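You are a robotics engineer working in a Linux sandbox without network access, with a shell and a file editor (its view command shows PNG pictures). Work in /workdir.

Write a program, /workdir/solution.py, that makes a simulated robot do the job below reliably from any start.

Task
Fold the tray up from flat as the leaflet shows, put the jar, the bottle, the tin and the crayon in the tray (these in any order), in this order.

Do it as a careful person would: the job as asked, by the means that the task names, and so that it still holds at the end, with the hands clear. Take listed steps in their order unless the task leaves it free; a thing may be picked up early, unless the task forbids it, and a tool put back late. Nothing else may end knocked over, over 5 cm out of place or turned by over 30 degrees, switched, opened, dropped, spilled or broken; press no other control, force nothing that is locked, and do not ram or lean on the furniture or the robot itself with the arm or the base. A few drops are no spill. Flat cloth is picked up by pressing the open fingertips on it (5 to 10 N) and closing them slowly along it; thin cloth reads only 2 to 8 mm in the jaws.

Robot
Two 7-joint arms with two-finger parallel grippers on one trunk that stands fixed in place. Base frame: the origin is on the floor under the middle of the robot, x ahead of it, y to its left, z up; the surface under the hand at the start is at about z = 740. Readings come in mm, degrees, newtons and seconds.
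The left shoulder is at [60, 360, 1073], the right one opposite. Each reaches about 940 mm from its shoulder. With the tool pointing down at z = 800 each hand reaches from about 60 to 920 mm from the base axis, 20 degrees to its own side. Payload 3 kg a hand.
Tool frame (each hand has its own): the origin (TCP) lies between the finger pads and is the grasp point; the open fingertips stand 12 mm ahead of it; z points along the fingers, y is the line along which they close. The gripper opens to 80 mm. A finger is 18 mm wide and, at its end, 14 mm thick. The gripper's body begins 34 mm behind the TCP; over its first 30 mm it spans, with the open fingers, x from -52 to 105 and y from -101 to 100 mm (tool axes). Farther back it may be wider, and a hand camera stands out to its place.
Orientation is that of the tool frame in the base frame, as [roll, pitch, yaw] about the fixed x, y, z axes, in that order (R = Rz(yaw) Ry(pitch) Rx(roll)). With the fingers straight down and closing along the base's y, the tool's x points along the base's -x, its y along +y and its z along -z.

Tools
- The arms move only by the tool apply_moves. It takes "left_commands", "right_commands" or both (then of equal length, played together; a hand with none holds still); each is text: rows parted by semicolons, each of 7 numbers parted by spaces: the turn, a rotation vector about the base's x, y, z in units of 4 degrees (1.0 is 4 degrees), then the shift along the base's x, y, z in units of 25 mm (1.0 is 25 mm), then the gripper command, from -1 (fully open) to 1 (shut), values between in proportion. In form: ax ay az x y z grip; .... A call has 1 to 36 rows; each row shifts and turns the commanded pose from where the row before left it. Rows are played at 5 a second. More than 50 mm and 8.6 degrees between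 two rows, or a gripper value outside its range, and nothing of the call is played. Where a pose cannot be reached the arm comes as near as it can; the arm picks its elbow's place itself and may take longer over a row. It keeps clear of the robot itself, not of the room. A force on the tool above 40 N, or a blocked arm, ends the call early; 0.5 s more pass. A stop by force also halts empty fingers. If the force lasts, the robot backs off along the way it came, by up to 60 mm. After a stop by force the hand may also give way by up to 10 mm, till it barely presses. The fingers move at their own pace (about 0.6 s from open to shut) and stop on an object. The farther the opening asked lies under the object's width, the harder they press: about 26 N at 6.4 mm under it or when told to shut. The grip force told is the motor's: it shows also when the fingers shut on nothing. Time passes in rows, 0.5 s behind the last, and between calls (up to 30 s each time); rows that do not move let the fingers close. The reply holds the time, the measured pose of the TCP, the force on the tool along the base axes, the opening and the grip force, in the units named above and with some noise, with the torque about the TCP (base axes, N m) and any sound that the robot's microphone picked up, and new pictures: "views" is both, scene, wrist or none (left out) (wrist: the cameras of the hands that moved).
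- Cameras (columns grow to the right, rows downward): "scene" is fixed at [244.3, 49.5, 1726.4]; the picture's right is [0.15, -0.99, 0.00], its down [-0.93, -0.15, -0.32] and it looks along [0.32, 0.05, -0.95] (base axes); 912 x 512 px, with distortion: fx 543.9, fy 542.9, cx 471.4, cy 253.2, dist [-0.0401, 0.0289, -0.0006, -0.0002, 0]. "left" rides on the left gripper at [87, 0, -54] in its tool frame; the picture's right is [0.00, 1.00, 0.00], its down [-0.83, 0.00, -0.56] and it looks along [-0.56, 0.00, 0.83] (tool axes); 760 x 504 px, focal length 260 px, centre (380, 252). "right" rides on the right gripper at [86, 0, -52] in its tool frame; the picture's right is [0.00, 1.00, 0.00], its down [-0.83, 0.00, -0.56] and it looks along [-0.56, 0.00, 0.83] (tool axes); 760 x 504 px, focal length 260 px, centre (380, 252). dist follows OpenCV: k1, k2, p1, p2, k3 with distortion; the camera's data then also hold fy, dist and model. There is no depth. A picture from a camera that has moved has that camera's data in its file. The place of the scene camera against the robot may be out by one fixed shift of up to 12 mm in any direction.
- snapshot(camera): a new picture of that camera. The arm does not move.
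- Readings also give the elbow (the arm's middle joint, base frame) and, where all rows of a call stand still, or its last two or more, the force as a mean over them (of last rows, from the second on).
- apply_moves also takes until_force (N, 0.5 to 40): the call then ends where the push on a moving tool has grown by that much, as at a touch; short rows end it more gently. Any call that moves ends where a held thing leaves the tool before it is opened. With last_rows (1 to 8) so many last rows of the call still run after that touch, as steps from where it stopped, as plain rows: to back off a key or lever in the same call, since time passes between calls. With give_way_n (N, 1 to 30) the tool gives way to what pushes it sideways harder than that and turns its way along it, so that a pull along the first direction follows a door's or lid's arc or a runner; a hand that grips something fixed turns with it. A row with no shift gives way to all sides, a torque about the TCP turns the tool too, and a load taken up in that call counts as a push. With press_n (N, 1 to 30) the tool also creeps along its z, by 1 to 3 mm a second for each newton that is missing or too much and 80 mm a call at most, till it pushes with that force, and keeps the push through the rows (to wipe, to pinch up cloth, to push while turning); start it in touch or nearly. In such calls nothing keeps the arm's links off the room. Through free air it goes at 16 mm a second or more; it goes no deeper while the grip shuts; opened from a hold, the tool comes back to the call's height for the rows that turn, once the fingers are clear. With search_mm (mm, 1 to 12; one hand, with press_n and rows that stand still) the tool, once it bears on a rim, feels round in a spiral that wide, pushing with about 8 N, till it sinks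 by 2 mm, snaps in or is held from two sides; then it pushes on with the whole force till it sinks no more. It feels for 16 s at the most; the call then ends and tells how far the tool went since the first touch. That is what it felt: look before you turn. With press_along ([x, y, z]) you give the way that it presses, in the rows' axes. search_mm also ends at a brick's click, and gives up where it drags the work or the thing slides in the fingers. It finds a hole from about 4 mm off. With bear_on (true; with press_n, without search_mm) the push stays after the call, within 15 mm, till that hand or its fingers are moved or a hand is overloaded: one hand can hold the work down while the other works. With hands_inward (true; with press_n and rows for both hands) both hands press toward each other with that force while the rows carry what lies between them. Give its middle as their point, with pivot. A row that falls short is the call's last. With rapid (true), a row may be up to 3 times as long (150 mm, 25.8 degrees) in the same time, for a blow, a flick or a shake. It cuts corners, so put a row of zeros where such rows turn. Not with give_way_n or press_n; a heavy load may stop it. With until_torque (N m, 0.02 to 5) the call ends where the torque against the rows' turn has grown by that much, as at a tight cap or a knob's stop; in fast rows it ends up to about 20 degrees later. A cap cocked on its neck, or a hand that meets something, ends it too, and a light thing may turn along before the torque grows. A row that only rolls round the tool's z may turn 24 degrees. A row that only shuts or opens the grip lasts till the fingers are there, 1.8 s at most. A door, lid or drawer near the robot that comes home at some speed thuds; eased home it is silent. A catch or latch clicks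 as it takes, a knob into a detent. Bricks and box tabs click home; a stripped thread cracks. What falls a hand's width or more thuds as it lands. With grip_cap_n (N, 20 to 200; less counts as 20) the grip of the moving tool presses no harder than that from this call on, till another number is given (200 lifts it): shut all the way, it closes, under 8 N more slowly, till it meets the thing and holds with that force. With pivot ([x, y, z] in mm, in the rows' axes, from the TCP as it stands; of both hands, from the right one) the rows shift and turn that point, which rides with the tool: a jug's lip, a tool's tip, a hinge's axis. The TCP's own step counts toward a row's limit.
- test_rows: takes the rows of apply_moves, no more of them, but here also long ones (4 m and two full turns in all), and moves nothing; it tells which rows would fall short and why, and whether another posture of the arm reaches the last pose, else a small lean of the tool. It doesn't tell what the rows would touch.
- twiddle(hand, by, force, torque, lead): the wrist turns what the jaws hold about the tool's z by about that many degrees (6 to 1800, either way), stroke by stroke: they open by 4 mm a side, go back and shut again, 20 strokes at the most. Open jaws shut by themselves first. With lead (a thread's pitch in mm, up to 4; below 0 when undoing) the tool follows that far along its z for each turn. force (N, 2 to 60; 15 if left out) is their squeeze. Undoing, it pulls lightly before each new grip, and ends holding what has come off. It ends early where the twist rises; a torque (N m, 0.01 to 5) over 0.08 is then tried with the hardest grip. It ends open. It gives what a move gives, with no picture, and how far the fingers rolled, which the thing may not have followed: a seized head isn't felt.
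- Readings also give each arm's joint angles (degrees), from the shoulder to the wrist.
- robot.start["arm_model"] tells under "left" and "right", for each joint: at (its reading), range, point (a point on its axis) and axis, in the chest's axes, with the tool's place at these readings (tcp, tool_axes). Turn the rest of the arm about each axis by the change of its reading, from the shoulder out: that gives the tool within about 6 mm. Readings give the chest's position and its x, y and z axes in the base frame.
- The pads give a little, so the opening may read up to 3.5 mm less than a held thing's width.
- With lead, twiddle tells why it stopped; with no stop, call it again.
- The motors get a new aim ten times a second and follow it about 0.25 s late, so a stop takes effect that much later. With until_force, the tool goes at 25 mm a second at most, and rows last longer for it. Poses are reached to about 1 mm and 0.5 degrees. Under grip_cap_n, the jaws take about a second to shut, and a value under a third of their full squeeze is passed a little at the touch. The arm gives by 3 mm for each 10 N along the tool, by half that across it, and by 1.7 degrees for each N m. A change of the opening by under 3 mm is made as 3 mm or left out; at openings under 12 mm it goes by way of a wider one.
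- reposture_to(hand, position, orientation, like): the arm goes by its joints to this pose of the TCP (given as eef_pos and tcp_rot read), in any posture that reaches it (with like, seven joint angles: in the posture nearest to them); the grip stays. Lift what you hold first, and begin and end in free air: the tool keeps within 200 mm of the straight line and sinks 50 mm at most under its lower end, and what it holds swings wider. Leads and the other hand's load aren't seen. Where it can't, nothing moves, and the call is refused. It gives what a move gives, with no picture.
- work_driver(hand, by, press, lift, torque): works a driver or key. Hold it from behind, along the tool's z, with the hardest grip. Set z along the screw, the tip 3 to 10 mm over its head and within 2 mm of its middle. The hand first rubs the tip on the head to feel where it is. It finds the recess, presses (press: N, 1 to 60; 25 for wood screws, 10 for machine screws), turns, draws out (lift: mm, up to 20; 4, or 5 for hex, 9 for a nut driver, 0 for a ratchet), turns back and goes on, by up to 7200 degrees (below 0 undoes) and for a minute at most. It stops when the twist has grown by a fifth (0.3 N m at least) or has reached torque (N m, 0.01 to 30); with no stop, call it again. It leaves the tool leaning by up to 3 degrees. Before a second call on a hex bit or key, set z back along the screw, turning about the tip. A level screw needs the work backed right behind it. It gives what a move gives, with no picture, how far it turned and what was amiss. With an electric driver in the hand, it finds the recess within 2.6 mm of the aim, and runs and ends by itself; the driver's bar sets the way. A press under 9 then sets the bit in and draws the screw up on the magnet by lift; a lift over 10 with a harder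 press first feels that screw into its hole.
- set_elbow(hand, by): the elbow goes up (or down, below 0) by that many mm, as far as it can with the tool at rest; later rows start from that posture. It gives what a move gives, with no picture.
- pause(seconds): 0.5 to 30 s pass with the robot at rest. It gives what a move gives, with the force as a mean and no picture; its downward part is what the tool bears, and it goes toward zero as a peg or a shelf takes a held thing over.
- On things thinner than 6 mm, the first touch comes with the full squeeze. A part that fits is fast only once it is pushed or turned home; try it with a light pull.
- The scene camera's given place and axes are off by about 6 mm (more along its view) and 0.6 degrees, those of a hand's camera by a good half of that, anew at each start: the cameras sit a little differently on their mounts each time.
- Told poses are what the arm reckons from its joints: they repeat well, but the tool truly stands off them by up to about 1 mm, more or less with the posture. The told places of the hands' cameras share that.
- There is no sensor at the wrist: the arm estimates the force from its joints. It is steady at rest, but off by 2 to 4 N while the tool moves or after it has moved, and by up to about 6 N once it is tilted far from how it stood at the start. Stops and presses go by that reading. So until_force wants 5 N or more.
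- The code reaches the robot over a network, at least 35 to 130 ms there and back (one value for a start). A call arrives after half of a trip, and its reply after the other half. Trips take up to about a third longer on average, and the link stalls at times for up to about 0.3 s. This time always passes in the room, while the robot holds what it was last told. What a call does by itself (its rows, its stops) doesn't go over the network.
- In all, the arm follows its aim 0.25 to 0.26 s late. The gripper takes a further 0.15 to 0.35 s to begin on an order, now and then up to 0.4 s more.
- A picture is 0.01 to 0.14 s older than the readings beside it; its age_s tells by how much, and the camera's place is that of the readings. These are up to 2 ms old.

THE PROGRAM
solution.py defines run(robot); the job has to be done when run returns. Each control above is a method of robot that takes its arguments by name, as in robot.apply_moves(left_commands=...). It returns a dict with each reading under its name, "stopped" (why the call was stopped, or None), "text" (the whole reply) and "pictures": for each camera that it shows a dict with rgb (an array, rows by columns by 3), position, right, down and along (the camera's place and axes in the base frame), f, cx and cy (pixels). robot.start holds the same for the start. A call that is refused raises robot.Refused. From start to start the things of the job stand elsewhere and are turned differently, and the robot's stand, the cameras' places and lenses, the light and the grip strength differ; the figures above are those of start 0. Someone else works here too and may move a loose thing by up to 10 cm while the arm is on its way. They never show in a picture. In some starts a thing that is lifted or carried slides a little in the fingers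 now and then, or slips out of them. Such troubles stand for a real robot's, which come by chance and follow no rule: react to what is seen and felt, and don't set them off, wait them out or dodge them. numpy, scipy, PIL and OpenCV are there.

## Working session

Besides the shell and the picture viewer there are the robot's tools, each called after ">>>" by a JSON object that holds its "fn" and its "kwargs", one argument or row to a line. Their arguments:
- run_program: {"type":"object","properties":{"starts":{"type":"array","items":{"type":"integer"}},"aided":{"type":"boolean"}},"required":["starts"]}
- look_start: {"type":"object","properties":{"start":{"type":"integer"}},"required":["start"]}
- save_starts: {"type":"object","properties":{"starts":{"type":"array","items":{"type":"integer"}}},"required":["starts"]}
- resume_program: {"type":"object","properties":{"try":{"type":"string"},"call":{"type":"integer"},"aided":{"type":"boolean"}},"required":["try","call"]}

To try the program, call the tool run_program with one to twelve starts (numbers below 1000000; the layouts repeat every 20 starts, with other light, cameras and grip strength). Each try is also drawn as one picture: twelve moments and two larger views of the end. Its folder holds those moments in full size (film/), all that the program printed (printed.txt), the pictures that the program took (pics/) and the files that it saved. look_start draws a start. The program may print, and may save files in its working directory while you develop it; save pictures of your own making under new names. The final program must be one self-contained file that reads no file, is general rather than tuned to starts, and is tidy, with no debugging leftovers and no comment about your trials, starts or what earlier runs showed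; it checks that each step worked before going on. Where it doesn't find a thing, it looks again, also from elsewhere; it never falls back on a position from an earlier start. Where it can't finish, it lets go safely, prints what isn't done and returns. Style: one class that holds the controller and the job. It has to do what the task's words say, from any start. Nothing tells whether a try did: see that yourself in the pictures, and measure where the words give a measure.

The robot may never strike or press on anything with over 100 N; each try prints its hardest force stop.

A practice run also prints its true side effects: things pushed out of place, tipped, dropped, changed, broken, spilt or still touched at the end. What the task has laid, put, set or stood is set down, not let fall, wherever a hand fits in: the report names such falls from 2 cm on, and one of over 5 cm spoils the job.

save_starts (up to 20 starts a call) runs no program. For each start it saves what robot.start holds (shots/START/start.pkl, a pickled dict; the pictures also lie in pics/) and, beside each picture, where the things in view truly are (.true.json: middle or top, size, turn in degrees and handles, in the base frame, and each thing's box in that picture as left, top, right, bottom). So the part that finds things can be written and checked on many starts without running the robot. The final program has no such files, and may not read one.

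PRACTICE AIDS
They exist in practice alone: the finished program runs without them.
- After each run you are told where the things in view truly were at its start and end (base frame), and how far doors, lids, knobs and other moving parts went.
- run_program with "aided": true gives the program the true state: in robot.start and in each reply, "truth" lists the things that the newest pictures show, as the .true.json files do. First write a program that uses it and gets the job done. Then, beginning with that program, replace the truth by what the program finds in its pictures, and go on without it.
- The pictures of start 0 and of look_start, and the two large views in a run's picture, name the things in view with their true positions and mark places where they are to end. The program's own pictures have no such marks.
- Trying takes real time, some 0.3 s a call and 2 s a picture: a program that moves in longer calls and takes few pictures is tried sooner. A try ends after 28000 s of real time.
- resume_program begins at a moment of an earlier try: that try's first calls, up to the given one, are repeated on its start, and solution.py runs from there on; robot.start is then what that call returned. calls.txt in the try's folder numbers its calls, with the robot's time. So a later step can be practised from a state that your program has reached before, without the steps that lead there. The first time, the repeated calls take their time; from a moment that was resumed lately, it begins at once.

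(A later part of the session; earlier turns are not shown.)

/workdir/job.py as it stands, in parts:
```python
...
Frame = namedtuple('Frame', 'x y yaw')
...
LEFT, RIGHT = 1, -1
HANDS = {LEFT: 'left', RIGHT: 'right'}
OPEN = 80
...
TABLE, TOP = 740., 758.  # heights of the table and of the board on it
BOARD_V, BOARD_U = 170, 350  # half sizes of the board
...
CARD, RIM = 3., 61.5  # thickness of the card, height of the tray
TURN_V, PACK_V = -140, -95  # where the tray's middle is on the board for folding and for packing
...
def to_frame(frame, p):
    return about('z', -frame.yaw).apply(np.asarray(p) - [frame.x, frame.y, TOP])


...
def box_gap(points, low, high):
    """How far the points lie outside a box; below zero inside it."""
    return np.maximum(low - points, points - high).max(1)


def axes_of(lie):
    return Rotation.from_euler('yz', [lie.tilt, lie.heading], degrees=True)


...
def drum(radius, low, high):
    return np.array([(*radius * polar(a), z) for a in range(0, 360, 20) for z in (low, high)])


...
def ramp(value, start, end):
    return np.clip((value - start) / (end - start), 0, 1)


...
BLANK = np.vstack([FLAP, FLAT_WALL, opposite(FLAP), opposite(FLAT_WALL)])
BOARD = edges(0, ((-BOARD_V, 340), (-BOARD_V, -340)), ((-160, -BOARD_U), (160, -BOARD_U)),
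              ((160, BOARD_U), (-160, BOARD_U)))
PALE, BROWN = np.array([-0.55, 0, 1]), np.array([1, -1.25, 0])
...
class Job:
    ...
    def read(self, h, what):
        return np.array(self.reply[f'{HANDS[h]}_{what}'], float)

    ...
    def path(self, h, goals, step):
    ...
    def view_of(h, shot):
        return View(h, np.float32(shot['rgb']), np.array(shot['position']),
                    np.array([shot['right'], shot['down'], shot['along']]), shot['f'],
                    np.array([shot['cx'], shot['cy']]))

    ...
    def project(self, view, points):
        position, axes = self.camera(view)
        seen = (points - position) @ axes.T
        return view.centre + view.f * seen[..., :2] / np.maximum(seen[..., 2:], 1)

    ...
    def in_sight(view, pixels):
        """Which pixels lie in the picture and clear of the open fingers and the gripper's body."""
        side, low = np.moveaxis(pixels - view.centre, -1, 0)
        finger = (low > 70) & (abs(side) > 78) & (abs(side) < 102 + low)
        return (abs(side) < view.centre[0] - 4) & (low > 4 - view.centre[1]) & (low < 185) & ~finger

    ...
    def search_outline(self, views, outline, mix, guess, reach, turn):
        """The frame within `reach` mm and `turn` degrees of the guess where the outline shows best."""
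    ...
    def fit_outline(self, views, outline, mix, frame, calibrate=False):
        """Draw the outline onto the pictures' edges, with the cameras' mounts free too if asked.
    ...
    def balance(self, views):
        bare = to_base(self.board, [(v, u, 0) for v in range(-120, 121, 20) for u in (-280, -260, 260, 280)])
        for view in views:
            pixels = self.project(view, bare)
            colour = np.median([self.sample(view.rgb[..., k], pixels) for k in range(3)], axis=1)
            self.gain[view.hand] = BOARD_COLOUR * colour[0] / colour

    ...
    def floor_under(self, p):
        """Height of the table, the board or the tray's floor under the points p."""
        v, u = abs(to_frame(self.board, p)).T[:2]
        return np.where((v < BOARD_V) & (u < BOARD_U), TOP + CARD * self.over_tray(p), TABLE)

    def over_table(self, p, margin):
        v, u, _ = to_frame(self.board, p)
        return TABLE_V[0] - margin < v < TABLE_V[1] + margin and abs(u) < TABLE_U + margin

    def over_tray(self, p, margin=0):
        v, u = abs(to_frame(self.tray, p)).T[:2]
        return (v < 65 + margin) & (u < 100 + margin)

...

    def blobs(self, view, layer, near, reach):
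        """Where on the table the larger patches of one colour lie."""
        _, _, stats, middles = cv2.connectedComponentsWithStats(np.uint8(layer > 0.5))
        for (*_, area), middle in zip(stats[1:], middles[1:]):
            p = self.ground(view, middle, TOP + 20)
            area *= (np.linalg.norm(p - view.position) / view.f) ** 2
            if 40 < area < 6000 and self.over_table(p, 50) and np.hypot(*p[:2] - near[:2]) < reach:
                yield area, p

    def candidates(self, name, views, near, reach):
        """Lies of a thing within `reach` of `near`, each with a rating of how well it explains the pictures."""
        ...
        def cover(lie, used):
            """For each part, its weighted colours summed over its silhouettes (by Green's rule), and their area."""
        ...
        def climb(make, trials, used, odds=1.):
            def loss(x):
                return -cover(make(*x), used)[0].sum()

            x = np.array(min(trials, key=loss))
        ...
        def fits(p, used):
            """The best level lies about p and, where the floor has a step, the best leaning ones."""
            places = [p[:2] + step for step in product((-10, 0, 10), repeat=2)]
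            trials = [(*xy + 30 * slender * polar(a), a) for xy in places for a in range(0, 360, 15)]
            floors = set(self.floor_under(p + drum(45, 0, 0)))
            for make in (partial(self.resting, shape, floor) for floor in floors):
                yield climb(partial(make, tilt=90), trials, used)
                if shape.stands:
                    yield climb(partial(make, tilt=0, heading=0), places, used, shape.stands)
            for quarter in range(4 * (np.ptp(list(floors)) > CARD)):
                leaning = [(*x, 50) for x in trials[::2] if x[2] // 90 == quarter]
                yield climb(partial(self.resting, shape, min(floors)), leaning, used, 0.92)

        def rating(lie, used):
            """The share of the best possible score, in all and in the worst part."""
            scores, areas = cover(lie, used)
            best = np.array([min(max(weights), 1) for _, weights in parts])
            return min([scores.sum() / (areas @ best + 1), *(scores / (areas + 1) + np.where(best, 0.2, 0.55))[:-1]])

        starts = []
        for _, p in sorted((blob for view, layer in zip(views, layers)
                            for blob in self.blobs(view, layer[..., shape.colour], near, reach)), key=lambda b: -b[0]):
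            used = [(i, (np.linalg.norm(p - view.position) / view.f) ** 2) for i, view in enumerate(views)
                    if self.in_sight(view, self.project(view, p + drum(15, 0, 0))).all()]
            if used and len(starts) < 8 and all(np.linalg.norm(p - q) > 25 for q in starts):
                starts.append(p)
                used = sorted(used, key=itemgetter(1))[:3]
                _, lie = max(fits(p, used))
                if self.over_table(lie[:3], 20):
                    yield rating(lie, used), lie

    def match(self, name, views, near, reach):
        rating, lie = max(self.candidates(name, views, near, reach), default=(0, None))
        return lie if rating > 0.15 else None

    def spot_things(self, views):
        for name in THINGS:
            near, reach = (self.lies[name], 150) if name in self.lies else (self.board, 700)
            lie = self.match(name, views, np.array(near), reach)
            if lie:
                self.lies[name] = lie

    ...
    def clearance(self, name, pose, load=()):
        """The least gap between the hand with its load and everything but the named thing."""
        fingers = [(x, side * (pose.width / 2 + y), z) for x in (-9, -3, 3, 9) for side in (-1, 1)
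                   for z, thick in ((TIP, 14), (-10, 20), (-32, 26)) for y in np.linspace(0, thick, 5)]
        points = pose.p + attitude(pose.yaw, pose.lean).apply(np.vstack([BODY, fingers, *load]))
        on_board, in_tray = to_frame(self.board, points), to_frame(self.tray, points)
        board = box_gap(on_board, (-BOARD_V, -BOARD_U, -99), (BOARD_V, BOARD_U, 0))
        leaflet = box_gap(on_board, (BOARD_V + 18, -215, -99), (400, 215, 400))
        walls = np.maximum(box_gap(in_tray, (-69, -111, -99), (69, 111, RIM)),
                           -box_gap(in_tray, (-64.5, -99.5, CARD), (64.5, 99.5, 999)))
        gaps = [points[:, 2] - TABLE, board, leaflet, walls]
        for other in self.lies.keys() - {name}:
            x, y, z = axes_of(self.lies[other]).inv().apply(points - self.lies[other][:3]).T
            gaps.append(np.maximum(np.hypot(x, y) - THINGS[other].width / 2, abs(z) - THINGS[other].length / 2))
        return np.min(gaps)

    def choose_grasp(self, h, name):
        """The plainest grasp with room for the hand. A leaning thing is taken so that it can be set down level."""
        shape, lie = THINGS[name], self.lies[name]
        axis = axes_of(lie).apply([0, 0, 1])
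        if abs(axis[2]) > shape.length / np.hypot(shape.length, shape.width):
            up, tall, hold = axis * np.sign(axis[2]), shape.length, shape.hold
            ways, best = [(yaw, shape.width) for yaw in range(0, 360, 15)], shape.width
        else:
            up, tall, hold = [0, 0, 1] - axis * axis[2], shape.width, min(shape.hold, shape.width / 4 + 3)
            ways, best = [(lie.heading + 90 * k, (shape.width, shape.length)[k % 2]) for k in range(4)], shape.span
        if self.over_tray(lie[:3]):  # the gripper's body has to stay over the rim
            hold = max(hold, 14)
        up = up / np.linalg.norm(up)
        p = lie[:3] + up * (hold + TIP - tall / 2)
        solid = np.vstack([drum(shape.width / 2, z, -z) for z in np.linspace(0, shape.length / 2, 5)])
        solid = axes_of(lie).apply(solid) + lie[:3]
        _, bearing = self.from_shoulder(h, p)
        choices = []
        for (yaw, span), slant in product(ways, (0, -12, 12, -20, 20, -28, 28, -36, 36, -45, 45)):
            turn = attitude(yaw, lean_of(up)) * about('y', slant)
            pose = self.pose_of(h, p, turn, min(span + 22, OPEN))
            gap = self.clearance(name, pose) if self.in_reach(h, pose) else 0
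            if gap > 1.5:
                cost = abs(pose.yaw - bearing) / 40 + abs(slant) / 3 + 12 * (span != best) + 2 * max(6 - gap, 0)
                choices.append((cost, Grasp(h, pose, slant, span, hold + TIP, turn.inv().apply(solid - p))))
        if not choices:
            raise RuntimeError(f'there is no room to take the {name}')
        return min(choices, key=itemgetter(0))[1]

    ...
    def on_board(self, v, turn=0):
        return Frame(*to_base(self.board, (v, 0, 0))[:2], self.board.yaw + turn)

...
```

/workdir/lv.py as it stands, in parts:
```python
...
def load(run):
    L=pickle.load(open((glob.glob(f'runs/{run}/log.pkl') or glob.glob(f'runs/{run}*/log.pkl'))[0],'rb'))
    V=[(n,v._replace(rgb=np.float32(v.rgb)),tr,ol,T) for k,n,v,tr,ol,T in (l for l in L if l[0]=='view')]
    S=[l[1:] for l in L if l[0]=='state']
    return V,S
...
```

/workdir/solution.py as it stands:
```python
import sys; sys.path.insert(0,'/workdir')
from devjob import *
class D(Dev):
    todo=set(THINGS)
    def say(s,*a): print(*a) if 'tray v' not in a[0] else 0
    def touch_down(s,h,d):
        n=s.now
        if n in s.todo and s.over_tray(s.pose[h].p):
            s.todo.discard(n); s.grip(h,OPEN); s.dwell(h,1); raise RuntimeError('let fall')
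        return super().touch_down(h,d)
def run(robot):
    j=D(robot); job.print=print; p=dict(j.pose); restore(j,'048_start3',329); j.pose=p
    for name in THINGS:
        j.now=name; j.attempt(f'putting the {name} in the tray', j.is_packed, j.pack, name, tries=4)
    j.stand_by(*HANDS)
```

>>> {"fn": "resume_program", "kwargs": {
  "try": "048_start3",
  "call": 329,
  "aided": true
}}

```text
start 3: the program ran to its end; ended at 937 s after 237 calls; force stops 0; side effects: touch up jar was dropped, not set down; touch up tin was dropped, not set down; touch up crayon was dropped, not set down; jar was let fall 7 cm into its place; bottle was let fall 5 cm into its place; tin was let fall 7 cm into its place; picture: runs/070_start3/film.png
truly, at the start (base frame, mm): tray middle [706.0, 117.0, 759.0], turned -90.0 degrees; jar middle [825.0, 462.0, 784.0], turned 122.0 degrees; tray inside top [710.0, 117.0, 761.0], turned -90.0 degrees; bottle middle [755.0, -160.0, 784.0], turned -127.0 degrees; tin middle [622.0, 386.0, 770.0], turned 76.0 degrees; crayon middle [659.0, -210.0, 767.0], turned 159.0 degrees; tray left front ear middle [612.0, 252.0, 759.0], turned to 0.0 degrees (shut 90.0, open 0.0); tray left inner wall middle [706.0, 319.0, 759.0], turned to -0.0 degrees (shut 90.0, open 0.0); tray left wall top middle [706.0, 287.0, 759.0], turned to -0.0 degrees (shut 90.0, open 0.0); tray left outer wall middle [706.0, 255.0, 759.0], turned to 0.0 degrees (shut 90.0, open 0.0); tray front wall middle [610.0, 117.0, 759.0], turned to -0.0 degrees (shut 90.0, open 0.0); tray left back ear middle [800.0, 252.0, 759.0], turned to 0.0 degrees (shut 90.0, open 0.0); touch-up tray board middle [731.0, 117.0, 749.0], turned -90.0 degrees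; tray right front ear middle [611.0, -17.0, 759.0], turned to 0.0 degrees (shut 90.0, open 0.0); tray back wall middle [801.0, 117.0, 759.0], turned to -0.0 degrees (shut 90.0, open 0.0); tray right wall top middle [706.0, -53.0, 759.0], turned to -0.0 degrees (shut 90.0, open 0.0)
truly, at the end (base frame, mm): tray middle [635.0, 117.0, 759.0], turned 90.0 degrees; jar middle [667.0, 135.0, 787.0], turned 104.0 degrees; tray inside top [631.0, 117.0, 761.0], turned 90.0 degrees; bottle middle [669.0, 75.0, 787.0], turned -128.0 degrees; tin middle [609.0, 154.0, 773.0], turned 76.0 degrees; crayon middle [615.0, 65.0, 770.0], turned -90.0 degrees; tray right wall top middle [636.0, 223.0, 818.0], turned to 87.7 degrees (shut 90.0, open 0.0); tray left wall top middle [635.0, 12.0, 818.0], turned to 90.4 degrees (shut 90.0, open 0.0); tray right outer wall middle [636.0, 226.0, 789.0], turned to 89.5 degrees (shut 90.0, open 0.0); tray left outer wall middle [635.0, 9.0, 789.0], turned to 89.5 degrees (shut 90.0, open 0.0); tray right inner wall middle [636.0, 219.0, 789.0], turned to 91.6 degrees (shut 90.0, open 0.0); tray left inner wall middle [635.0, 16.0, 789.0], turned to 88.9 degrees (shut 90.0, open 0.0); tray right front ear middle [673.0, 222.0, 788.0], turned to 89.6 degrees (shut 90.0, open 0.0); tray left front ear middle [672.0, 12.0, 788.0], turned to 89.6 degrees (shut 90.0, open 0.0); tray back wall middle [569.0, 118.0, 789.0], turned to 90.2 degrees (shut 90.0, open 0.0); tray front wall middle [702.0, 117.0, 789.0], turned to 89.4 degrees (shut 90.0, open 0.0)
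truly, parts that move: tray left front ear turns from 90 (shut) to 0 (open) degrees: 0 at the start, 0 to 89.6 on the way, 89.6 at the end; tray left inner wall turns from 90 (shut) to 0 (open) degrees: -0 at the start, -0 to 88.9 on the way, 88.9 at the end; tray left wall top turns from 90 (shut) to 0 (open) degrees: -0 at the start, -0 to 90.4 on the way, 90.4 at the end; tray left outer wall turns from 90 (shut) to 0 (open) degrees: 0 at the start, 0 to 89.5 on the way, 89.5 at the end; tray front wall turns from 90 (shut) to 0 (open) degrees: -0 at the start, -0 to 89.4 on the way, 89.4 at the end; tray left back ear turns from 90 (shut) to 0 (open) degrees: 0 at the start, 0 to 89.6 on the way, 89.6 at the end; tray right front ear turns from 90 (shut) to 0 (open) degrees: 0 at the start, 0 to 89.6 on the way, 89.6 at the end; tray back wall turns from 90 (shut) to 0 (open) degrees: -0 at the start, -0 to 90.2 on the way, 90.2 at the end
#329 t0 putting the crayon in the tray
  crayon v-70 u-327 z9 h159 t90 q0.48 err [0.9 0.2 0. ]
   grasp yaw-21 lean[ 0. -0.] slant0 span18
While putting the crayon in the tray: let fall
  crayon v-113 u-53 z12 h92 t90 q0.48 err [ 1.8 -0.7  0. ]
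While putting the crayon in the tray: there is no room to take the crayon
#378 t666 putting the tin in the tray
  tin v-10 u290 z12 h0 t0 q0.33 err [-1.   0.7  0. ]
   grasp yaw0 lean[-0. -0.] slant0 span50
While putting the tin in the tray: let fall
  tin v-120 u37 z15 h0 t0 q0.31 err [1.1 0.6 0. ]
While putting the tin in the tray: there is no room to take the tin
#427 t734 putting the bottle in the tray
  bottle v24 u-277 z26 h0 t0 q0.38 err [-1.5  0.1  0. ]
   grasp yaw15 lean[-0. -0.] slant0 span33
While putting the bottle in the tray: let fall
  bottle v-66 u-41 z29 h0 t0 q0.31 err [-3.1  1.9  0. ]
   grasp yaw-15 lean[ 0. -0.] slant0 span33
   down left0.0 o31.6
#486 t822 putting the jar in the tray
  jar v92 u346 z26 h0 t0 q0.48 err [-2.2  1.1  0. ]
   grasp yaw15 lean[-0. -0.] slant0 span45
While putting the jar in the tray: let fall
  jar v-63 u18 z29 h0 t0 q0.54 err [0.7 0.9 0. ]
While putting the jar in the tray: there is no room to take the jar
```

```bash
cd /workdir && python - <<'EOF'
s=open('job.py').read()
def rep(a,b):
    global s
    assert s.count(a)==1,a
    s=s.replace(a,b)
rep("""        if self.over_tray(lie[:3]):  # the gripper's body has to stay over the rim
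            hold = max(hold, 14)
""","""        play = 22
        if self.over_tray(lie[:3]):  # the gripper's body stays over the rim, its fingers inside the walls
            hold, play = max(hold, 14), 11
""")
rep("min(span + 22, OPEN)","min(span + play, OPEN)")
open('job.py','w').write(s)
EOF
sed -i "s/s.todo.discard(n); s.grip/s.todo.discard(n); s.shift(h,[0,0,20]); s.grip/" solution.py
```

```text
(no output)
```

>>> {"fn": "resume_program", "kwargs": {
  "try": "048_start3",
  "call": 329,
  "aided": true
}}

```text
start 3: the program ran to its end; ended at 994 s after 280 calls; force stops 0; side effects: touch up jar was dropped, not set down; touch up bottle was dropped, not set down; touch up tin was dropped, not set down; touch up crayon was dropped, not set down; jar was let fall 8 cm into its place; bottle was let fall 9 cm into its place; picture: runs/071_start3/film.png
truly, at the start (base frame, mm): tray middle [706.0, 117.0, 759.0], turned -90.0 degrees; jar middle [825.0, 462.0, 784.0], turned 122.0 degrees; tray inside top [710.0, 117.0, 761.0], turned -90.0 degrees; bottle middle [755.0, -160.0, 784.0], turned -127.0 degrees; tin middle [622.0, 386.0, 770.0], turned 76.0 degrees; crayon middle [659.0, -210.0, 767.0], turned 159.0 degrees; tray left front ear middle [612.0, 252.0, 759.0], turned to 0.0 degrees (shut 90.0, open 0.0); tray left inner wall middle [706.0, 319.0, 759.0], turned to -0.0 degrees (shut 90.0, open 0.0); tray left wall top middle [706.0, 287.0, 759.0], turned to -0.0 degrees (shut 90.0, open 0.0); tray left outer wall middle [706.0, 255.0, 759.0], turned to 0.0 degrees (shut 90.0, open 0.0); tray front wall middle [610.0, 117.0, 759.0], turned to -0.0 degrees (shut 90.0, open 0.0); tray left back ear middle [800.0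, 252.0, 759.0], turned to 0.0 degrees (shut 90.0, open 0.0); touch-up tray board middle [731.0, 117.0, 749.0], turned -90.0 degrees; tray right front ear middle [611.0, -17.0, 759.0], turned to 0.0 degrees (shut 90.0, open 0.0); tray back wall middle [801.0, 117.0, 759.0], turned to -0.0 degrees (shut 90.0, open 0.0); tray right wall top middle [706.0, -53.0, 759.0], turned to -0.0 degrees (shut 90.0, open 0.0)
truly, at the end (base frame, mm): tray middle [635.0, 117.0, 759.0], turned 90.0 degrees; jar middle [670.0, 131.0, 787.0], turned 103.0 degrees; tray inside top [631.0, 118.0, 761.0], turned 90.0 degrees; bottle middle [670.0, 76.0, 787.0], turned -113.0 degrees; tin middle [607.0, 154.0, 773.0], turned 90.0 degrees; crayon middle [623.0, 65.0, 770.0], turned -88.0 degrees; tray left wall top middle [635.0, 12.0, 818.0], turned to 90.4 degrees (shut 90.0, open 0.0); tray right wall top middle [636.0, 223.0, 818.0], turned to 87.7 degrees (shut 90.0, open 0.0); tray left outer wall middle [635.0, 9.0, 789.0], turned to 89.5 degrees (shut 90.0, open 0.0); tray right outer wall middle [636.0, 226.0, 789.0], turned to 89.5 degrees (shut 90.0, open 0.0); tray right inner wall middle [636.0, 219.0, 789.0], turned to 91.6 degrees (shut 90.0, open 0.0); tray left inner wall middle [635.0, 16.0, 789.0], turned to 88.9 degrees (shut 90.0, open 0.0); tray right front ear middle [673.0, 222.0, 788.0], turned to 89.6 degrees (shut 90.0, open 0.0); tray back wall middle [569.0, 118.0, 789.0], turned to 90.2 degrees (shut 90.0, open 0.0); tray front wall middle [702.0, 117.0, 789.0], turned to 89.4 degrees (shut 90.0, open 0.0)
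truly, parts that move: tray left front ear turns from 90 (shut) to 0 (open) degrees: 0 at the start, 0 to 89.6 on the way, 89.6 at the end; tray left inner wall turns from 90 (shut) to 0 (open) degrees: -0 at the start, -0 to 88.9 on the way, 88.9 at the end; tray left wall top turns from 90 (shut) to 0 (open) degrees: -0 at the start, -0 to 90.4 on the way, 90.4 at the end; tray left outer wall turns from 90 (shut) to 0 (open) degrees: 0 at the start, 0 to 89.5 on the way, 89.5 at the end; tray front wall turns from 90 (shut) to 0 (open) degrees: -0 at the start, -0 to 89.4 on the way, 89.4 at the end; tray left back ear turns from 90 (shut) to 0 (open) degrees: 0 at the start, 0 to 89.6 on the way, 89.6 at the end; tray right front ear turns from 90 (shut) to 0 (open) degrees: 0 at the start, 0 to 89.6 on the way, 89.6 at the end; tray back wall turns from 90 (shut) to 0 (open) degrees: -0 at the start, -0 to 90.2 on the way, 90.2 at the end
#329 t0 putting the crayon in the tray
  crayon v-69 u-327 z9 h341 t90 q0.50 err [1.7 0.2 0. ]
   grasp yaw-19 lean[-0.  0.] slant0 span18
While putting the crayon in the tray: let fall
  crayon v-112 u-54 z12 h92 t90 q0.49 err [ 1.8 -0.4  0. ]
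   grasp yaw-88 lean[ 0. -0.] slant0 span18
While putting the crayon in the tray: the crayon is not in the fingers
The left hand is held up: stopped in row 1 (left hand): the held thing left the tool; the commanded pose is now the measured one
#389 t682 putting the tin in the tray
  tin v-10 u290 z12 h0 t0 q0.33 err [-0.9  0.8  0. ]
   grasp yaw0 lean[-0. -0.] slant0 span50
While putting the tin in the tray: let fall
  tin v-121 u37 z15 h0 t0 q0.30 err [1.4 0.5 0. ]
   grasp yaw-15 lean[ 0. -0.] slant0 span50
   down left0.0 o49.1
#449 t767 putting the bottle in the tray
  bottle v24 u-277 z26 h0 t0 q0.38 err [-1.   0.3  0. ]
   grasp yaw15 lean[-0. -0.] slant0 span33
While putting the bottle in the tray: let fall
  bottle v-66 u-40 z29 h0 t0 q0.31 err [-2.9  1.4  0. ]
   grasp yaw-30 lean[ 0. -0.] slant0 span33
   down left0.0 o31.6
#509 t856 putting the jar in the tray
  jar v91 u345 z26 h0 t0 q0.48 err [-2.4  0.7  0. ]
   grasp yaw15 lean[-0. -0.] slant0 span45
While putting the jar in the tray: the jar is no longer where it was
  jar v91 u346 z26 h0 t0 q0.48 err [-2.2  1.2  0. ]
   grasp yaw15 lean[-0. -0.] slant0 span45
While putting the jar in the tray: let fall
  jar v-59 u14 z29 h0 t0 q0.55 err [1.9 0.4 0. ]
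While putting the jar in the tray: there is no room to take the jar
```

```bash
cd /workdir && cp job_v4.py job.py && cp job_v4.py solution.py && ls runs/071_start3/pics/*.png | xargs -n1 basename | sed 's/.png//; s/_left/L/; s/_right/R/; s/_scene/S/' | tail -14 | tr '\n' ' '
cat > off.py <<'EOF'
"""Offline: rebuild a Job's calibration from a run's saved pictures."""
import json,glob,os,types
from job import *
np.set_printoptions(precision=1,suppress=True,linewidth=200)
def view(run,n):
    f=glob.glob(f'runs/{run}/pics/{n:03d}_*.png')[0]; d=json.load(open(f[:-3]+'json')); d['rgb']=cv2.imread(f)[...,::-1]
    return Job.view_of(LEFT if 'left' in f else RIGHT,d)
def numbers(run): return [n for n in sorted(int(os.path.basename(f).split('_')[0]) for f in glob.glob(f'runs/{run}/pics/*.png')) if n]
def blank():
    j=Job.__new__(Job); j.mount={h:np.zeros(6) for h in HANDS}; j.gain={}; j.board=j.tray=Frame(680,0,0); j.lies={}; j.ends=dict.fromkeys(HANDS,'flat'); return j
def calibrated(run):
    j=blank(); V=[view(run,n) for n in numbers(run)[:8]]
    g=j.search_outline(V[:2],BLANK,PALE,j.tray,280,30); t,_=j.fit_outline(V[:2],BLANK,PALE,g)
    j.tray,q=j.fit_outline(V,BLANK,PALE,t,calibrate=True); O=[V[5],V[7]]
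    j.board,_=j.fit_outline(O,BOARD,BROWN,j.search_outline(O,BOARD,BROWN,j.tray,120,20)); j.balance(O); j.spot_things(V); return j
EOF
cat > t16.py <<'EOF'
from off import *
r='068_start68'; j=calibrated(r); j.tray=j.on_board(PACK_V); p=np.array(j.lies['jar'][:3]); print('survey',p)
for ns in ((509,513),(516,),(530,533),(536,)):
    V=[view(r,n) for n in ns]
    print(ns,[(round(q,2),np.array(l)) for q,l in sorted(j.candidates('jar',V,p,170))[::-1][:3]])
EOF
python t16.py
```

```text
588R 591R 594R 600L 603L 606L 615L 620L 623L 626L 644L 649L 652L 660L survey [863.6 152.8 784. ]
(509, 513) [(np.float64(0.55), array([884.8, 151.8, 766. ,   0. ,   0. ])), (np.float64(0.45), array([865.7, 152.4, 784. ,   0. ,   0. ]))]
(516,) [(np.float64(0.48), array([860.8, 155.1, 784. ,   0. ,   0. ]))]
(530, 533) [(np.float64(0.47), array([864.5, 153.8, 784. ,   0. ,   0. ]))]
(536,) [(np.float64(0.49), array([859.6, 154.2, 784. ,   0. ,   0. ]))]
```

```bash
cd /workdir && python - <<'EOF'
s=open('job.py').read()
def rep(a,b):
    global s
    assert s.count(a)==1,a
    s=s.replace(a,b)
rep("""            for make in (partial(self.resting, shape, floor) for floor in floors):
                yield climb(partial(make, tilt=90), trials, used)
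                if shape.stands:
                    yield climb(partial(make, tilt=0, heading=0), places, used, shape.stands)
""","""            for floor in floors:
                make = partial(self.resting, shape, floor)
                level = [climb(partial(make, tilt=90), trials, used)]
                if shape.stands:
                    level.append(climb(partial(make, tilt=0, heading=0), places, used, shape.stands))
                yield from (fit for fit in level if self.bears(floor, shape, fit[1]))
""")
rep("""                _, lie = max(fits(p, used))
                if self.over_table(lie[:3], 20):
""","""                _, lie = max(fits(p, used), default=(0, None))
                if lie and self.over_table(lie[:3], 20):
""")
rep("""    def blobs(self, view, layer, near, reach):
""",'''    def bears(self, floor, shape, lie):
        """Whether a thing that lies so would rest on that floor, neither in the board nor in the air beside it."""
        return abs(self.floor_under(lie[:3] + drum(shape.width / 2 - 7, 0, 0)).max() - floor) <= CARD

    def blobs(self, view, layer, near, reach):
''')
open('job.py','w').write(s)
EOF
python t16.py
cat > t17.py <<'EOF'
import pickle,glob,sys,importlib,numpy as np
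from multiprocessing import Pool
import job, job_v4
def one(f):
    L=pickle.load(open(f,'rb')); out=[]; S=None
    states=[l for l in L if l[0]=='state' and l[3]['gain']]
    if not states: return out
    S=states[0][3]
    for l in L:
        if l[0]!='view': continue
        _,n,v,tray,ends,T=l; v=v._replace(rgb=np.float32(v.rgb))
        for name in job.THINGS:
            if name not in T: continue
            c=np.array(T[name]['centre'],float)
            if np.linalg.norm(c-v.position)>290: continue
            r=[]
            for M in (job_v4,job):
                j=M.Job.__new__(M.Job); j.__dict__.update(S); j.tray=tray
                if not j.in_sight(v,j.project(v,c+M.drum(25,0,0))).all(): break
                b=abs(M.to_frame(j.board,c)); edge=max(b[0]-170,b[1]-350)
                if abs(edge)>70 or j.over_tray(c): break
                lie=j.match(name,[v],c,170); r.append(np.linalg.norm(lie[:3]-c) if lie else 99)
            else: out.append((f[5:-8],n,name,round(edge),*np.round(r,1)))
    return out
if __name__=='__main__':
    F=sorted(glob.glob('runs/04[08]*/log.pkl')+glob.glob('runs/05[1-9]*/log.pkl'))
    R=sum(Pool(4).map(one,F),[]); E=np.array([r[-2:] for r in R])
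    print(len(F),len(R),'over 10 mm:',(E>10).sum(0),'none:',(E==99).sum(0))
    for r in R:
        if abs(r[-1]-r[-2])>3: print(*r)
EOF
nproc; time python t17.py 2>&1 | tail -50
```

```text
survey [863.6 152.8 784. ]
(509, 513) [(np.float64(0.45), array([865.7, 152.4, 784. ,   0. ,   0. ])), (np.float64(0.44), array([864.2, 154.1, 784. ,   0. ,   0. ]))]
(516,) [(np.float64(0.48), array([860.8, 155.1, 784. ,   0. ,   0. ]))]
(530, 533) [(np.float64(0.47), array([864.5, 153.8, 784. ,   0. ,   0. ]))]
(536,) [(np.float64(0.49), array([859.6, 154.2, 784. ,   0. ,   0. ]))]
2
12 164 over 10 mm: [15  8] none: [3 3]
040_start13 67 tin 12 10.8 2.2
040_start13 101 tin 12 13.4 1.8
040_start8 57 crayon -34 24.4 4.5
040_start8 60 crayon -34 25.8 5.7
040_start9 60 jar -14 33.1 1.2
048_start1 335 crayon -11 23.4 1.4
048_start18 37 tin 11 9.9 1.1
048_start18 71 tin 11 12.7 1.9
048_start5 62 crayon 20 8.7 12.0
048_start6 254 crayon -35 25.0 4.9
real	0m56.276s
user	1m44.422s
sys	0m3.832s
```

```bash
cd /workdir && sed -i 's/if abs(r\[-1\]-r\[-2\])>3: print/if r[-1]>9: print/' t17.py && python t17.py | tail -12
```

```text
12 164 over 10 mm: [15  8] none: [3 3]
040_start13 88 tin 12 99 99
040_start7 350 crayon -33 31.9 31.9
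040_start8 36 crayon -30 99 99
048_start1 39 tin -7 99 99
048_start18 68 tin 11 12.8 12.8
048_start5 56 crayon 20 16.1 16.1
048_start5 59 crayon 20 14.2 14.1
048_start5 62 crayon 20 8.7 12.0
```

```bash
cd /workdir && cat > t18.py <<'EOF'
import pickle,cv2,numpy as np
from job import *
np.set_printoptions(precision=0,suppress=True)
ims=[]
for run,n,name in (('040_start13',88,'tin'),('040_start7',350,'crayon'),('040_start8',36,'crayon'),('048_start1',39,'tin'),('048_start18',68,'tin'),('048_start5',56,'crayon')):
    L=pickle.load(open(f'runs/{run}/log.pkl','rb')); S=[l for l in L if l[0]=='state' and l[3]['gain']][0][3]
    _,_,v,tray,_,T=[l for l in L if l[0]=='view' and l[1]==n][0]; j=Job.__new__(Job); j.__dict__.update(S); j.tray=tray
    c=np.array(T[name]['centre'],float); a=v.rgb[...,::-1].copy(); v=v._replace(rgb=np.float32(v.rgb))
    C=sorted(j.candidates(name,[v],c,170))[::-1]; print(run,n,name,c,[(round(float(q),2),np.array(l)) for q,l in C[:2]])
    x,y=j.project(v,c).astype(int); cv2.circle(a,(x,y),3,(0,0,255),-1); a=cv2.copyMakeBorder(a,120,120,120,120,0); ims.append(a[y:y+240,x:x+240])
cv2.imwrite('tmp/m.jpg',np.hstack(ims))
EOF
python t18.py
```

```text
040_start13 88 tin [494. 496. 764.] [(0.13, array([496., 495., 761.,  91.,  23.]))]
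040_start7 350 crayon [ 698. -223.  767.] [(0.23, array([ 667., -224.,  774.,  225.,   32.])), (0.19, array([ 666., -224.,  774.,  225.,   33.]))]
040_start8 36 crayon [ 563. -378.  767.] [(0.12, array([ 531., -382.,  773.,  203.,   37.])), (0.12, array([ 530., -382.,  773.,  202.,   37.]))]
048_start1 39 tin [466. 194. 770.] [(0.14, array([466., 195., 770.,   0.,   0.]))]
048_start18 68 tin [554. 389. 764.] [(0.3, array([563., 397., 768., 200.,  68.]))]
048_start5 56 crayon [ 519. -128.  760.] [(0.41, array([ 524., -117.,  749.,  339.,   90.])), (0.41, array([ 524., -118.,  749.,  157.,   90.]))]
```

View /workdir/tmp/m.jpg

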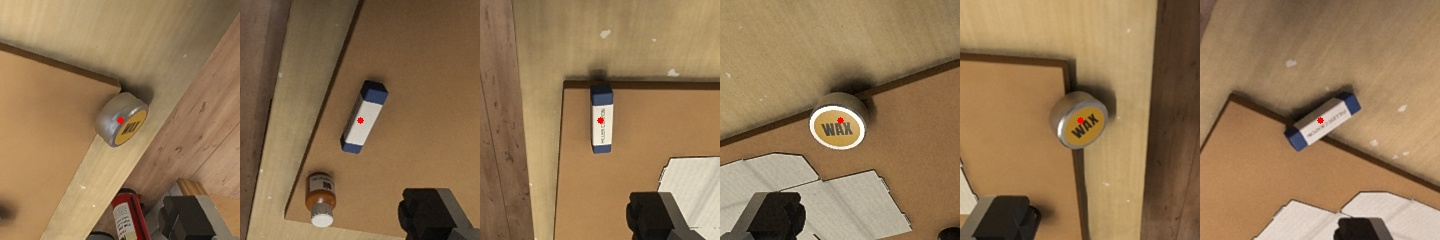

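```bash
cd /workdir && cp job_v4.py job.py && python - <<'EOF'
s=open('job.py').read()
def rep(a,b):
    global s
    assert s.count(a)==1,a
    s=s.replace(a,b)
rep("""                _, lie = max(fits(p, used))
                if self.over_table(lie[:3], 20):
""","""                _, lie = max((fit for fit in fits(p, used) if self.can_lie(shape, fit[1])), default=(0, None))
                if lie and self.over_table(lie[:3], 20):
""")
rep("""    def blobs(self, view, layer, near, reach):
""",'''    def board_gap(self, points):
        return box_gap(to_frame(self.board, points), (-BOARD_V, -BOARD_U, -99), (BOARD_V, BOARD_U, 0))

    def can_lie(self, shape, lie):
        """Whether a thing can lie so: neither inside the board nor in the air beside it."""
        points = lie[:3] + axes_of(lie).apply(drum(shape.width / 2, -shape.length / 2, shape.length / 2))
        floor = self.floor_under(lie[:3] + drum(shape.width / 2 - 5, 0, 0)).max()
        return self.board_gap(points).min() > -9 and points[:, 2].min() < floor + 2 * CARD

    def blobs(self, view, layer, near, reach):
''')
rep("""        on_board, in_tray = to_frame(self.board, points), to_frame(self.tray, points)
        board = box_gap(on_board, (-BOARD_V, -BOARD_U, -99), (BOARD_V, BOARD_U, 0))
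        leaflet = box_gap(on_board, (BOARD_V + 18, -215, -99), (400, 215, 400))
""","""        in_tray = to_frame(self.tray, points)
        leaflet = box_gap(to_frame(self.board, points), (BOARD_V + 18, -215, -99), (400, 215, 400))
""")
rep("gaps = [points[:, 2] - TABLE, board, leaflet, walls]","gaps = [points[:, 2] - TABLE, self.board_gap(points), leaflet, walls]")
open('job.py','w').write(s)
EOF
python t16.py | cut -c1-200
cat > t17.py <<'EOF'
import pickle,glob,sys,importlib,numpy as np
from multiprocessing import Pool
import job, job_v4
def one(f):
    L=pickle.load(open(f,'rb')); out=[]
    states=[l for l in L if l[0]=='state' and l[3]['gain']]
    if not states: return out
    S=states[0][3]; V=[l for l in L if l[0]=='view']
    for i,l in enumerate(V):
      for k in (1,2):
        _,n,v,tray,ends,T=l
        if k==2 and not (i and V[i-1][2].hand==v.hand and n-V[i-1][1]<=4 and 100<np.linalg.norm(V[i-1][2].position-v.position)<135): continue
        vs=[m[2]._replace(rgb=np.float32(m[2].rgb)) for m in V[i-k+1:i+1]]
        for name in job.THINGS:
            if name not in T: continue
            c=np.array(T[name]['centre'],float)
            if np.linalg.norm(c-v.position)>290: continue
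            r=[]
            for M in (job_v4,job):
                j=M.Job.__new__(M.Job); j.__dict__.update(S); j.tray=tray
                if not all(j.in_sight(v,j.project(v,c+M.drum(25,0,0))).all() for v in vs): break
                b=abs(M.to_frame(j.board,c)); edge=max(b[0]-170,b[1]-350)
                if abs(edge)>90: break
                lie=j.match(name,vs,c,170); r.append(np.linalg.norm(lie[:3]-c) if lie else 99)
            else: out.append((k,f[5:-8],n,name,round(edge),*np.round(r,1)))
    return out
if __name__=='__main__':
    F=sorted(glob.glob('runs/04[08]*/log.pkl')+glob.glob('runs/05[1-9]*/log.pkl'))
    R=sum(Pool(2).map(one,F),[])
    for k in (1,2):
        E=np.array([r[-2:] for r in R if r[0]==k]); print(k,len(E),'over 10 mm:',(E>10).sum(0),'none:',(E==99).sum(0))
    for r in R:
        if r[-1]>9 or r[-1]>r[-2]+1.5: print(*r)
EOF
time python t17.py 2>&1 | tail -40
```

```text
survey [863.6 152.8 784. ]
(509, 513) [(np.float64(0.45), array([865.7, 152.4, 784. ,   0. ,   0. ])), (np.float64(0.44), array([864.2, 154.1, 784. ,   0. ,   0. ]))]
(516,) [(np.float64(0.48), array([860.8, 155.1, 784. ,   0. ,   0. ]))]
(530, 533) [(np.float64(0.47), array([864.5, 153.8, 784. ,   0. ,   0. ]))]
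(536,) [(np.float64(0.49), array([859.6, 154.2, 784. ,   0. ,   0. ]))]
1 308 over 10 mm: [20 12] none: [ 8 10]
2 87 over 10 mm: [0 1] none: [0 1]
1 040_start13 88 tin 12 99 99
1 040_start13 101 tin 12 13.4 13.4
1 048_start1 39 tin -7 99 99
1 048_start10 427 crayon -56 99 99
1 048_start18 37 tin 11 9.9 9.9
1 048_start18 68 tin 11 12.8 12.8
1 048_start18 432 crayon -56 99 99
1 048_start3 409 crayon -58 99 99
1 048_start5 56 crayon 20 16.1 99.0
1 048_start5 59 crayon 20 14.2 99.0
2 048_start5 59 crayon 20 7.7 99.0
1 048_start5 62 crayon 20 8.7 99.0
1 048_start5 501 crayon -55 99 99
1 048_start6 437 crayon -56 99 99
real	2m21.438s
user	4m3.354s
sys	0m7.453s
```

```bash
cd /workdir && python - <<'EOF'
s=open('job.py').read()
def rep(a,b):
    global s
    assert s.count(a)==1,a
    s=s.replace(a,b)
rep("""                _, lie = max((fit for fit in fits(p, used) if self.can_lie(shape, fit[1])), default=(0, None))
                if lie and self.over_table(lie[:3], 20):
                    yield rating(lie, used), lie
""","""                _, lie = max(fits(p, used))
                if self.over_table(lie[:3], 20):
                    yield rating(lie, used) * self.credit(shape, lie), lie
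""")
a=s.index("    def can_lie"); b=s.index("    def blobs")
s=s[:a]+'''    def credit(self, shape, lie):
        """1 for a lie that can be, less for one inside the board or in the air beside it."""
        points = lie[:3] + axes_of(lie).apply(drum(shape.width / 2, -shape.length / 2, shape.length / 2))
        floor = self.floor_under(lie[:3] + drum(shape.width / 2 - 5, 0, 0)).max()
        return 1 - 0.4 * ramp(max(-self.board_gap(points).min(), points[:, 2].min() - floor), CARD, 18)

'''+s[b:]
rep("""                return -cover(make(*x), used)[0].sum()
""","""                lie = make(*x)
                return -cover(lie, used)[0].sum() * self.credit(shape, lie)
""")
open('job.py','w').write(s)
EOF
python t16.py | cut -c1-200; time python t17.py 2>&1 | tail -40
```

```text
survey [863.6 152.8 784. ]
(509, 513) [(np.float64(0.45), array([865.7, 152.4, 784. ,   0. ,   0. ])), (np.float64(0.44), array([864.2, 154.1, 784. ,   0. ,   0. ]))]
(516,) [(np.float64(0.48), array([860.8, 155.1, 784. ,   0. ,   0. ]))]
(530, 533) [(np.float64(0.47), array([864.5, 153.8, 784. ,   0. ,   0. ]))]
(536,) [(np.float64(0.49), array([859.6, 154.2, 784. ,   0. ,   0. ]))]
1 308 over 10 mm: [20  9] none: [8 6]
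2 87 over 10 mm: [0 0] none: [0 0]
1 040_start13 39 crayon -10 1.4 33.9
1 040_start13 67 tin 12 10.8 10.5
1 048_start1 39 tin -7 99 99
1 048_start10 427 crayon -56 99 99
1 048_start18 37 tin 11 9.9 9.9
1 048_start18 432 crayon -56 99 99
1 048_start3 409 crayon -58 99 99
1 048_start5 59 crayon 20 14.2 14.2
1 048_start5 501 crayon -55 99 99
1 048_start6 437 crayon -56 99 99
real	3m55.349s
user	6m53.028s
sys	0m7.289s
```

```bash
cd /workdir && cmp solution.py job_v4.py && echo "solution.py = job_v4.py" ; diff job_v4.py job.py
cat > t19.py <<'EOF'
import pickle,numpy as np,job,job_v4
np.set_printoptions(precision=0,suppress=True)
L=pickle.load(open('runs/040_start13/log.pkl','rb')); S=[l for l in L if l[0]=='state' and l[3]['gain']][0][3]
V=[l for l in L if l[0]=='view']; print([(l[1],l[2].hand) for l in V[6:14]])
for n in (39,42,45):
  for _,m,v,tray,_,T in V:
    if m!=n: continue
    v=v._replace(rgb=np.float32(v.rgb)); c=np.array(T['crayon']['centre'],float)
    for M in (job_v4,job):
        j=M.Job.__new__(M.Job); j.__dict__.update(S); j.tray=tray
        print(n,M.__name__,c,job.to_frame(j.board,c),T['crayon'].get('turn'),[(round(float(q),2),np.array(l)) for q,l in sorted(j.candidates('crayon',[v],c,170))[::-1][:3]])
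EOF
python t19.py
```

```text
solution.py = job_v4.py
575a576,584
>     def board_gap(self, points):
>         return box_gap(to_frame(self.board, points), (-BOARD_V, -BOARD_U, -99), (BOARD_V, BOARD_U, 0))
> 
>     def credit(self, shape, lie):
>         """1 for a lie that can be, less for one inside the board or in the air beside it."""
>         points = lie[:3] + axes_of(lie).apply(drum(shape.width / 2, -shape.length / 2, shape.length / 2))
>         floor = self.floor_under(lie[:3] + drum(shape.width / 2 - 5, 0, 0)).max()
>         return 1 - 0.4 * ramp(max(-self.board_gap(points).min(), points[:, 2].min() - floor), CARD, 18)
> 
610c619,620
<                 return -cover(make(*x), used)[0].sum()
---
>                 lie = make(*x)
>                 return -cover(lie, used)[0].sum() * self.credit(shape, lie)
646c656
<                     yield rating(lie, used), lie
---
>                     yield rating(lie, used) * self.credit(shape, lie), lie
692,694c702,703
<         on_board, in_tray = to_frame(self.board, points), to_frame(self.tray, points)
<         board = box_gap(on_board, (-BOARD_V, -BOARD_U, -99), (BOARD_V, BOARD_U, 0))
<         leaflet = box_gap(on_board, (BOARD_V + 18, -215, -99), (400, 215, 400))
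---
>         in_tray = to_frame(self.tray, points)
>         leaflet = box_gap(to_frame(self.board, points), (BOARD_V + 18, -215, -99), (400, 215, 400))
697c706
<         gaps = [points[:, 2] - TABLE, board, leaflet, walls]
---
>         gaps = [points[:, 2] - TABLE, self.board_gap(points), leaflet, walls]
[(22, -1), (25, -1), (30, 1), (32, -1), (36, -1), (39, -1), (42, -1), (59, -1)]
39 job_v4 [463. -98. 767.] [-160. -233.    9.] None [(0.5, array([464., -98., 767., 193.,  90.])), (0.19, array([ 432., -105.,  775.,  189.,   31.]))]
39 job [463. -98. 767.] [-160. -233.    9.] None [(0.19, array([ 431., -105.,  775.,  190.,   29.])), (0.19, array([ 431., -105.,  775.,  190.,   30.]))]
42 job_v4 [463. -98. 767.] [-160. -233.    9.] None [(0.51, array([465., -98., 767., 193.,  90.])), (0.51, array([465., -98., 767.,  12.,  90.]))]
42 job [463. -98. 767.] [-160. -233.    9.] None [(0.51, array([465., -98., 767., 193.,  90.])), (0.22, array([ 433., -103.,  776.,  200.,   21.]))]
```

```bash
cd /workdir && python - <<'EOF'
s=open('job.py').read()
a=s.index("    def credit"); b=s.index("    def blobs")
s=s[:a]+'''    def credit(self, shape, lie):
        """1 for a lie that can be; less for one inside the board, in the air, or on an end that gives no stand."""
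        points = lie[:3] + axes_of(lie).apply(drum(shape.width / 2, -shape.length / 2, shape.length / 2))
        inside = -self.board_gap(points).min()
        afloat = points[:, 2].min() - self.floor_under(lie[:3] + drum(shape.width / 2 - 5, 0, 0)).max()
        on_end = 0 if shape.stands else np.ptp(points[:, 2]) - 0.7 * shape.length
        return 1 - 0.4 * ramp(max(inside, afloat, on_end), CARD, 18)

'''+s[b:]
open('job.py','w').write(s)
EOF
awk 'length>120' job.py; python t19.py | cut -c1-220; python t16.py | cut -c1-160; time python t17.py 2>&1 | tail -40
```

```text
[(22, -1), (25, -1), (30, 1), (32, -1), (36, -1), (39, -1), (42, -1), (59, -1)]
39 job_v4 [463. -98. 767.] [-160. -233.    9.] None [(0.5, array([464., -98., 767., 193.,  90.])), (0.19, array([ 432., -105.,  775.,  189.,   31.]))]
39 job [463. -98. 767.] [-160. -233.    9.] None [(0.5, array([464., -98., 767., 193.,  90.])), (0.5, array([465., -98., 767.,  14.,  90.]))]
42 job_v4 [463. -98. 767.] [-160. -233.    9.] None [(0.51, array([465., -98., 767., 193.,  90.])), (0.51, array([465., -98., 767.,  12.,  90.]))]
42 job [463. -98. 767.] [-160. -233.    9.] None [(0.51, array([465., -98., 767., 193.,  90.])), (0.51, array([465., -98., 767.,  12.,  90.]))]
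survey [863.6 152.8 784. ]
(509, 513) [(np.float64(0.45), array([865.7, 152.4, 784. ,   0. ,   0. ])), (np.float64(0.44), array([864.2, 154.1, 784. ,   0. ,   0. ]))]
(516,) [(np.float64(0.48), array([860.8, 155.1, 784. ,   0. ,   0. ]))]
(530, 533) [(np.float64(0.47), array([864.5, 153.8, 784. ,   0. ,   0. ]))]
(536,) [(np.float64(0.49), array([859.6, 154.2, 784. ,   0. ,   0. ]))]
1 308 over 10 mm: [20  8] none: [8 6]
2 87 over 10 mm: [0 0] none: [0 0]
1 040_start13 67 tin 12 10.8 10.5
1 048_start1 39 tin -7 99 99
1 048_start10 427 crayon -56 99 99
1 048_start18 37 tin 11 9.9 9.9
1 048_start18 432 crayon -56 99 99
1 048_start3 409 crayon -58 99 99
1 048_start5 59 crayon 20 14.2 14.2
1 048_start5 501 crayon -55 99 99
1 048_start6 437 crayon -56 99 99
real	4m10.336s
user	7m18.241s
sys	0m7.902s
```

```bash
cd /workdir && cp job.py job_v5.py && cp job.py solution.py
```

```text
(no output)
```

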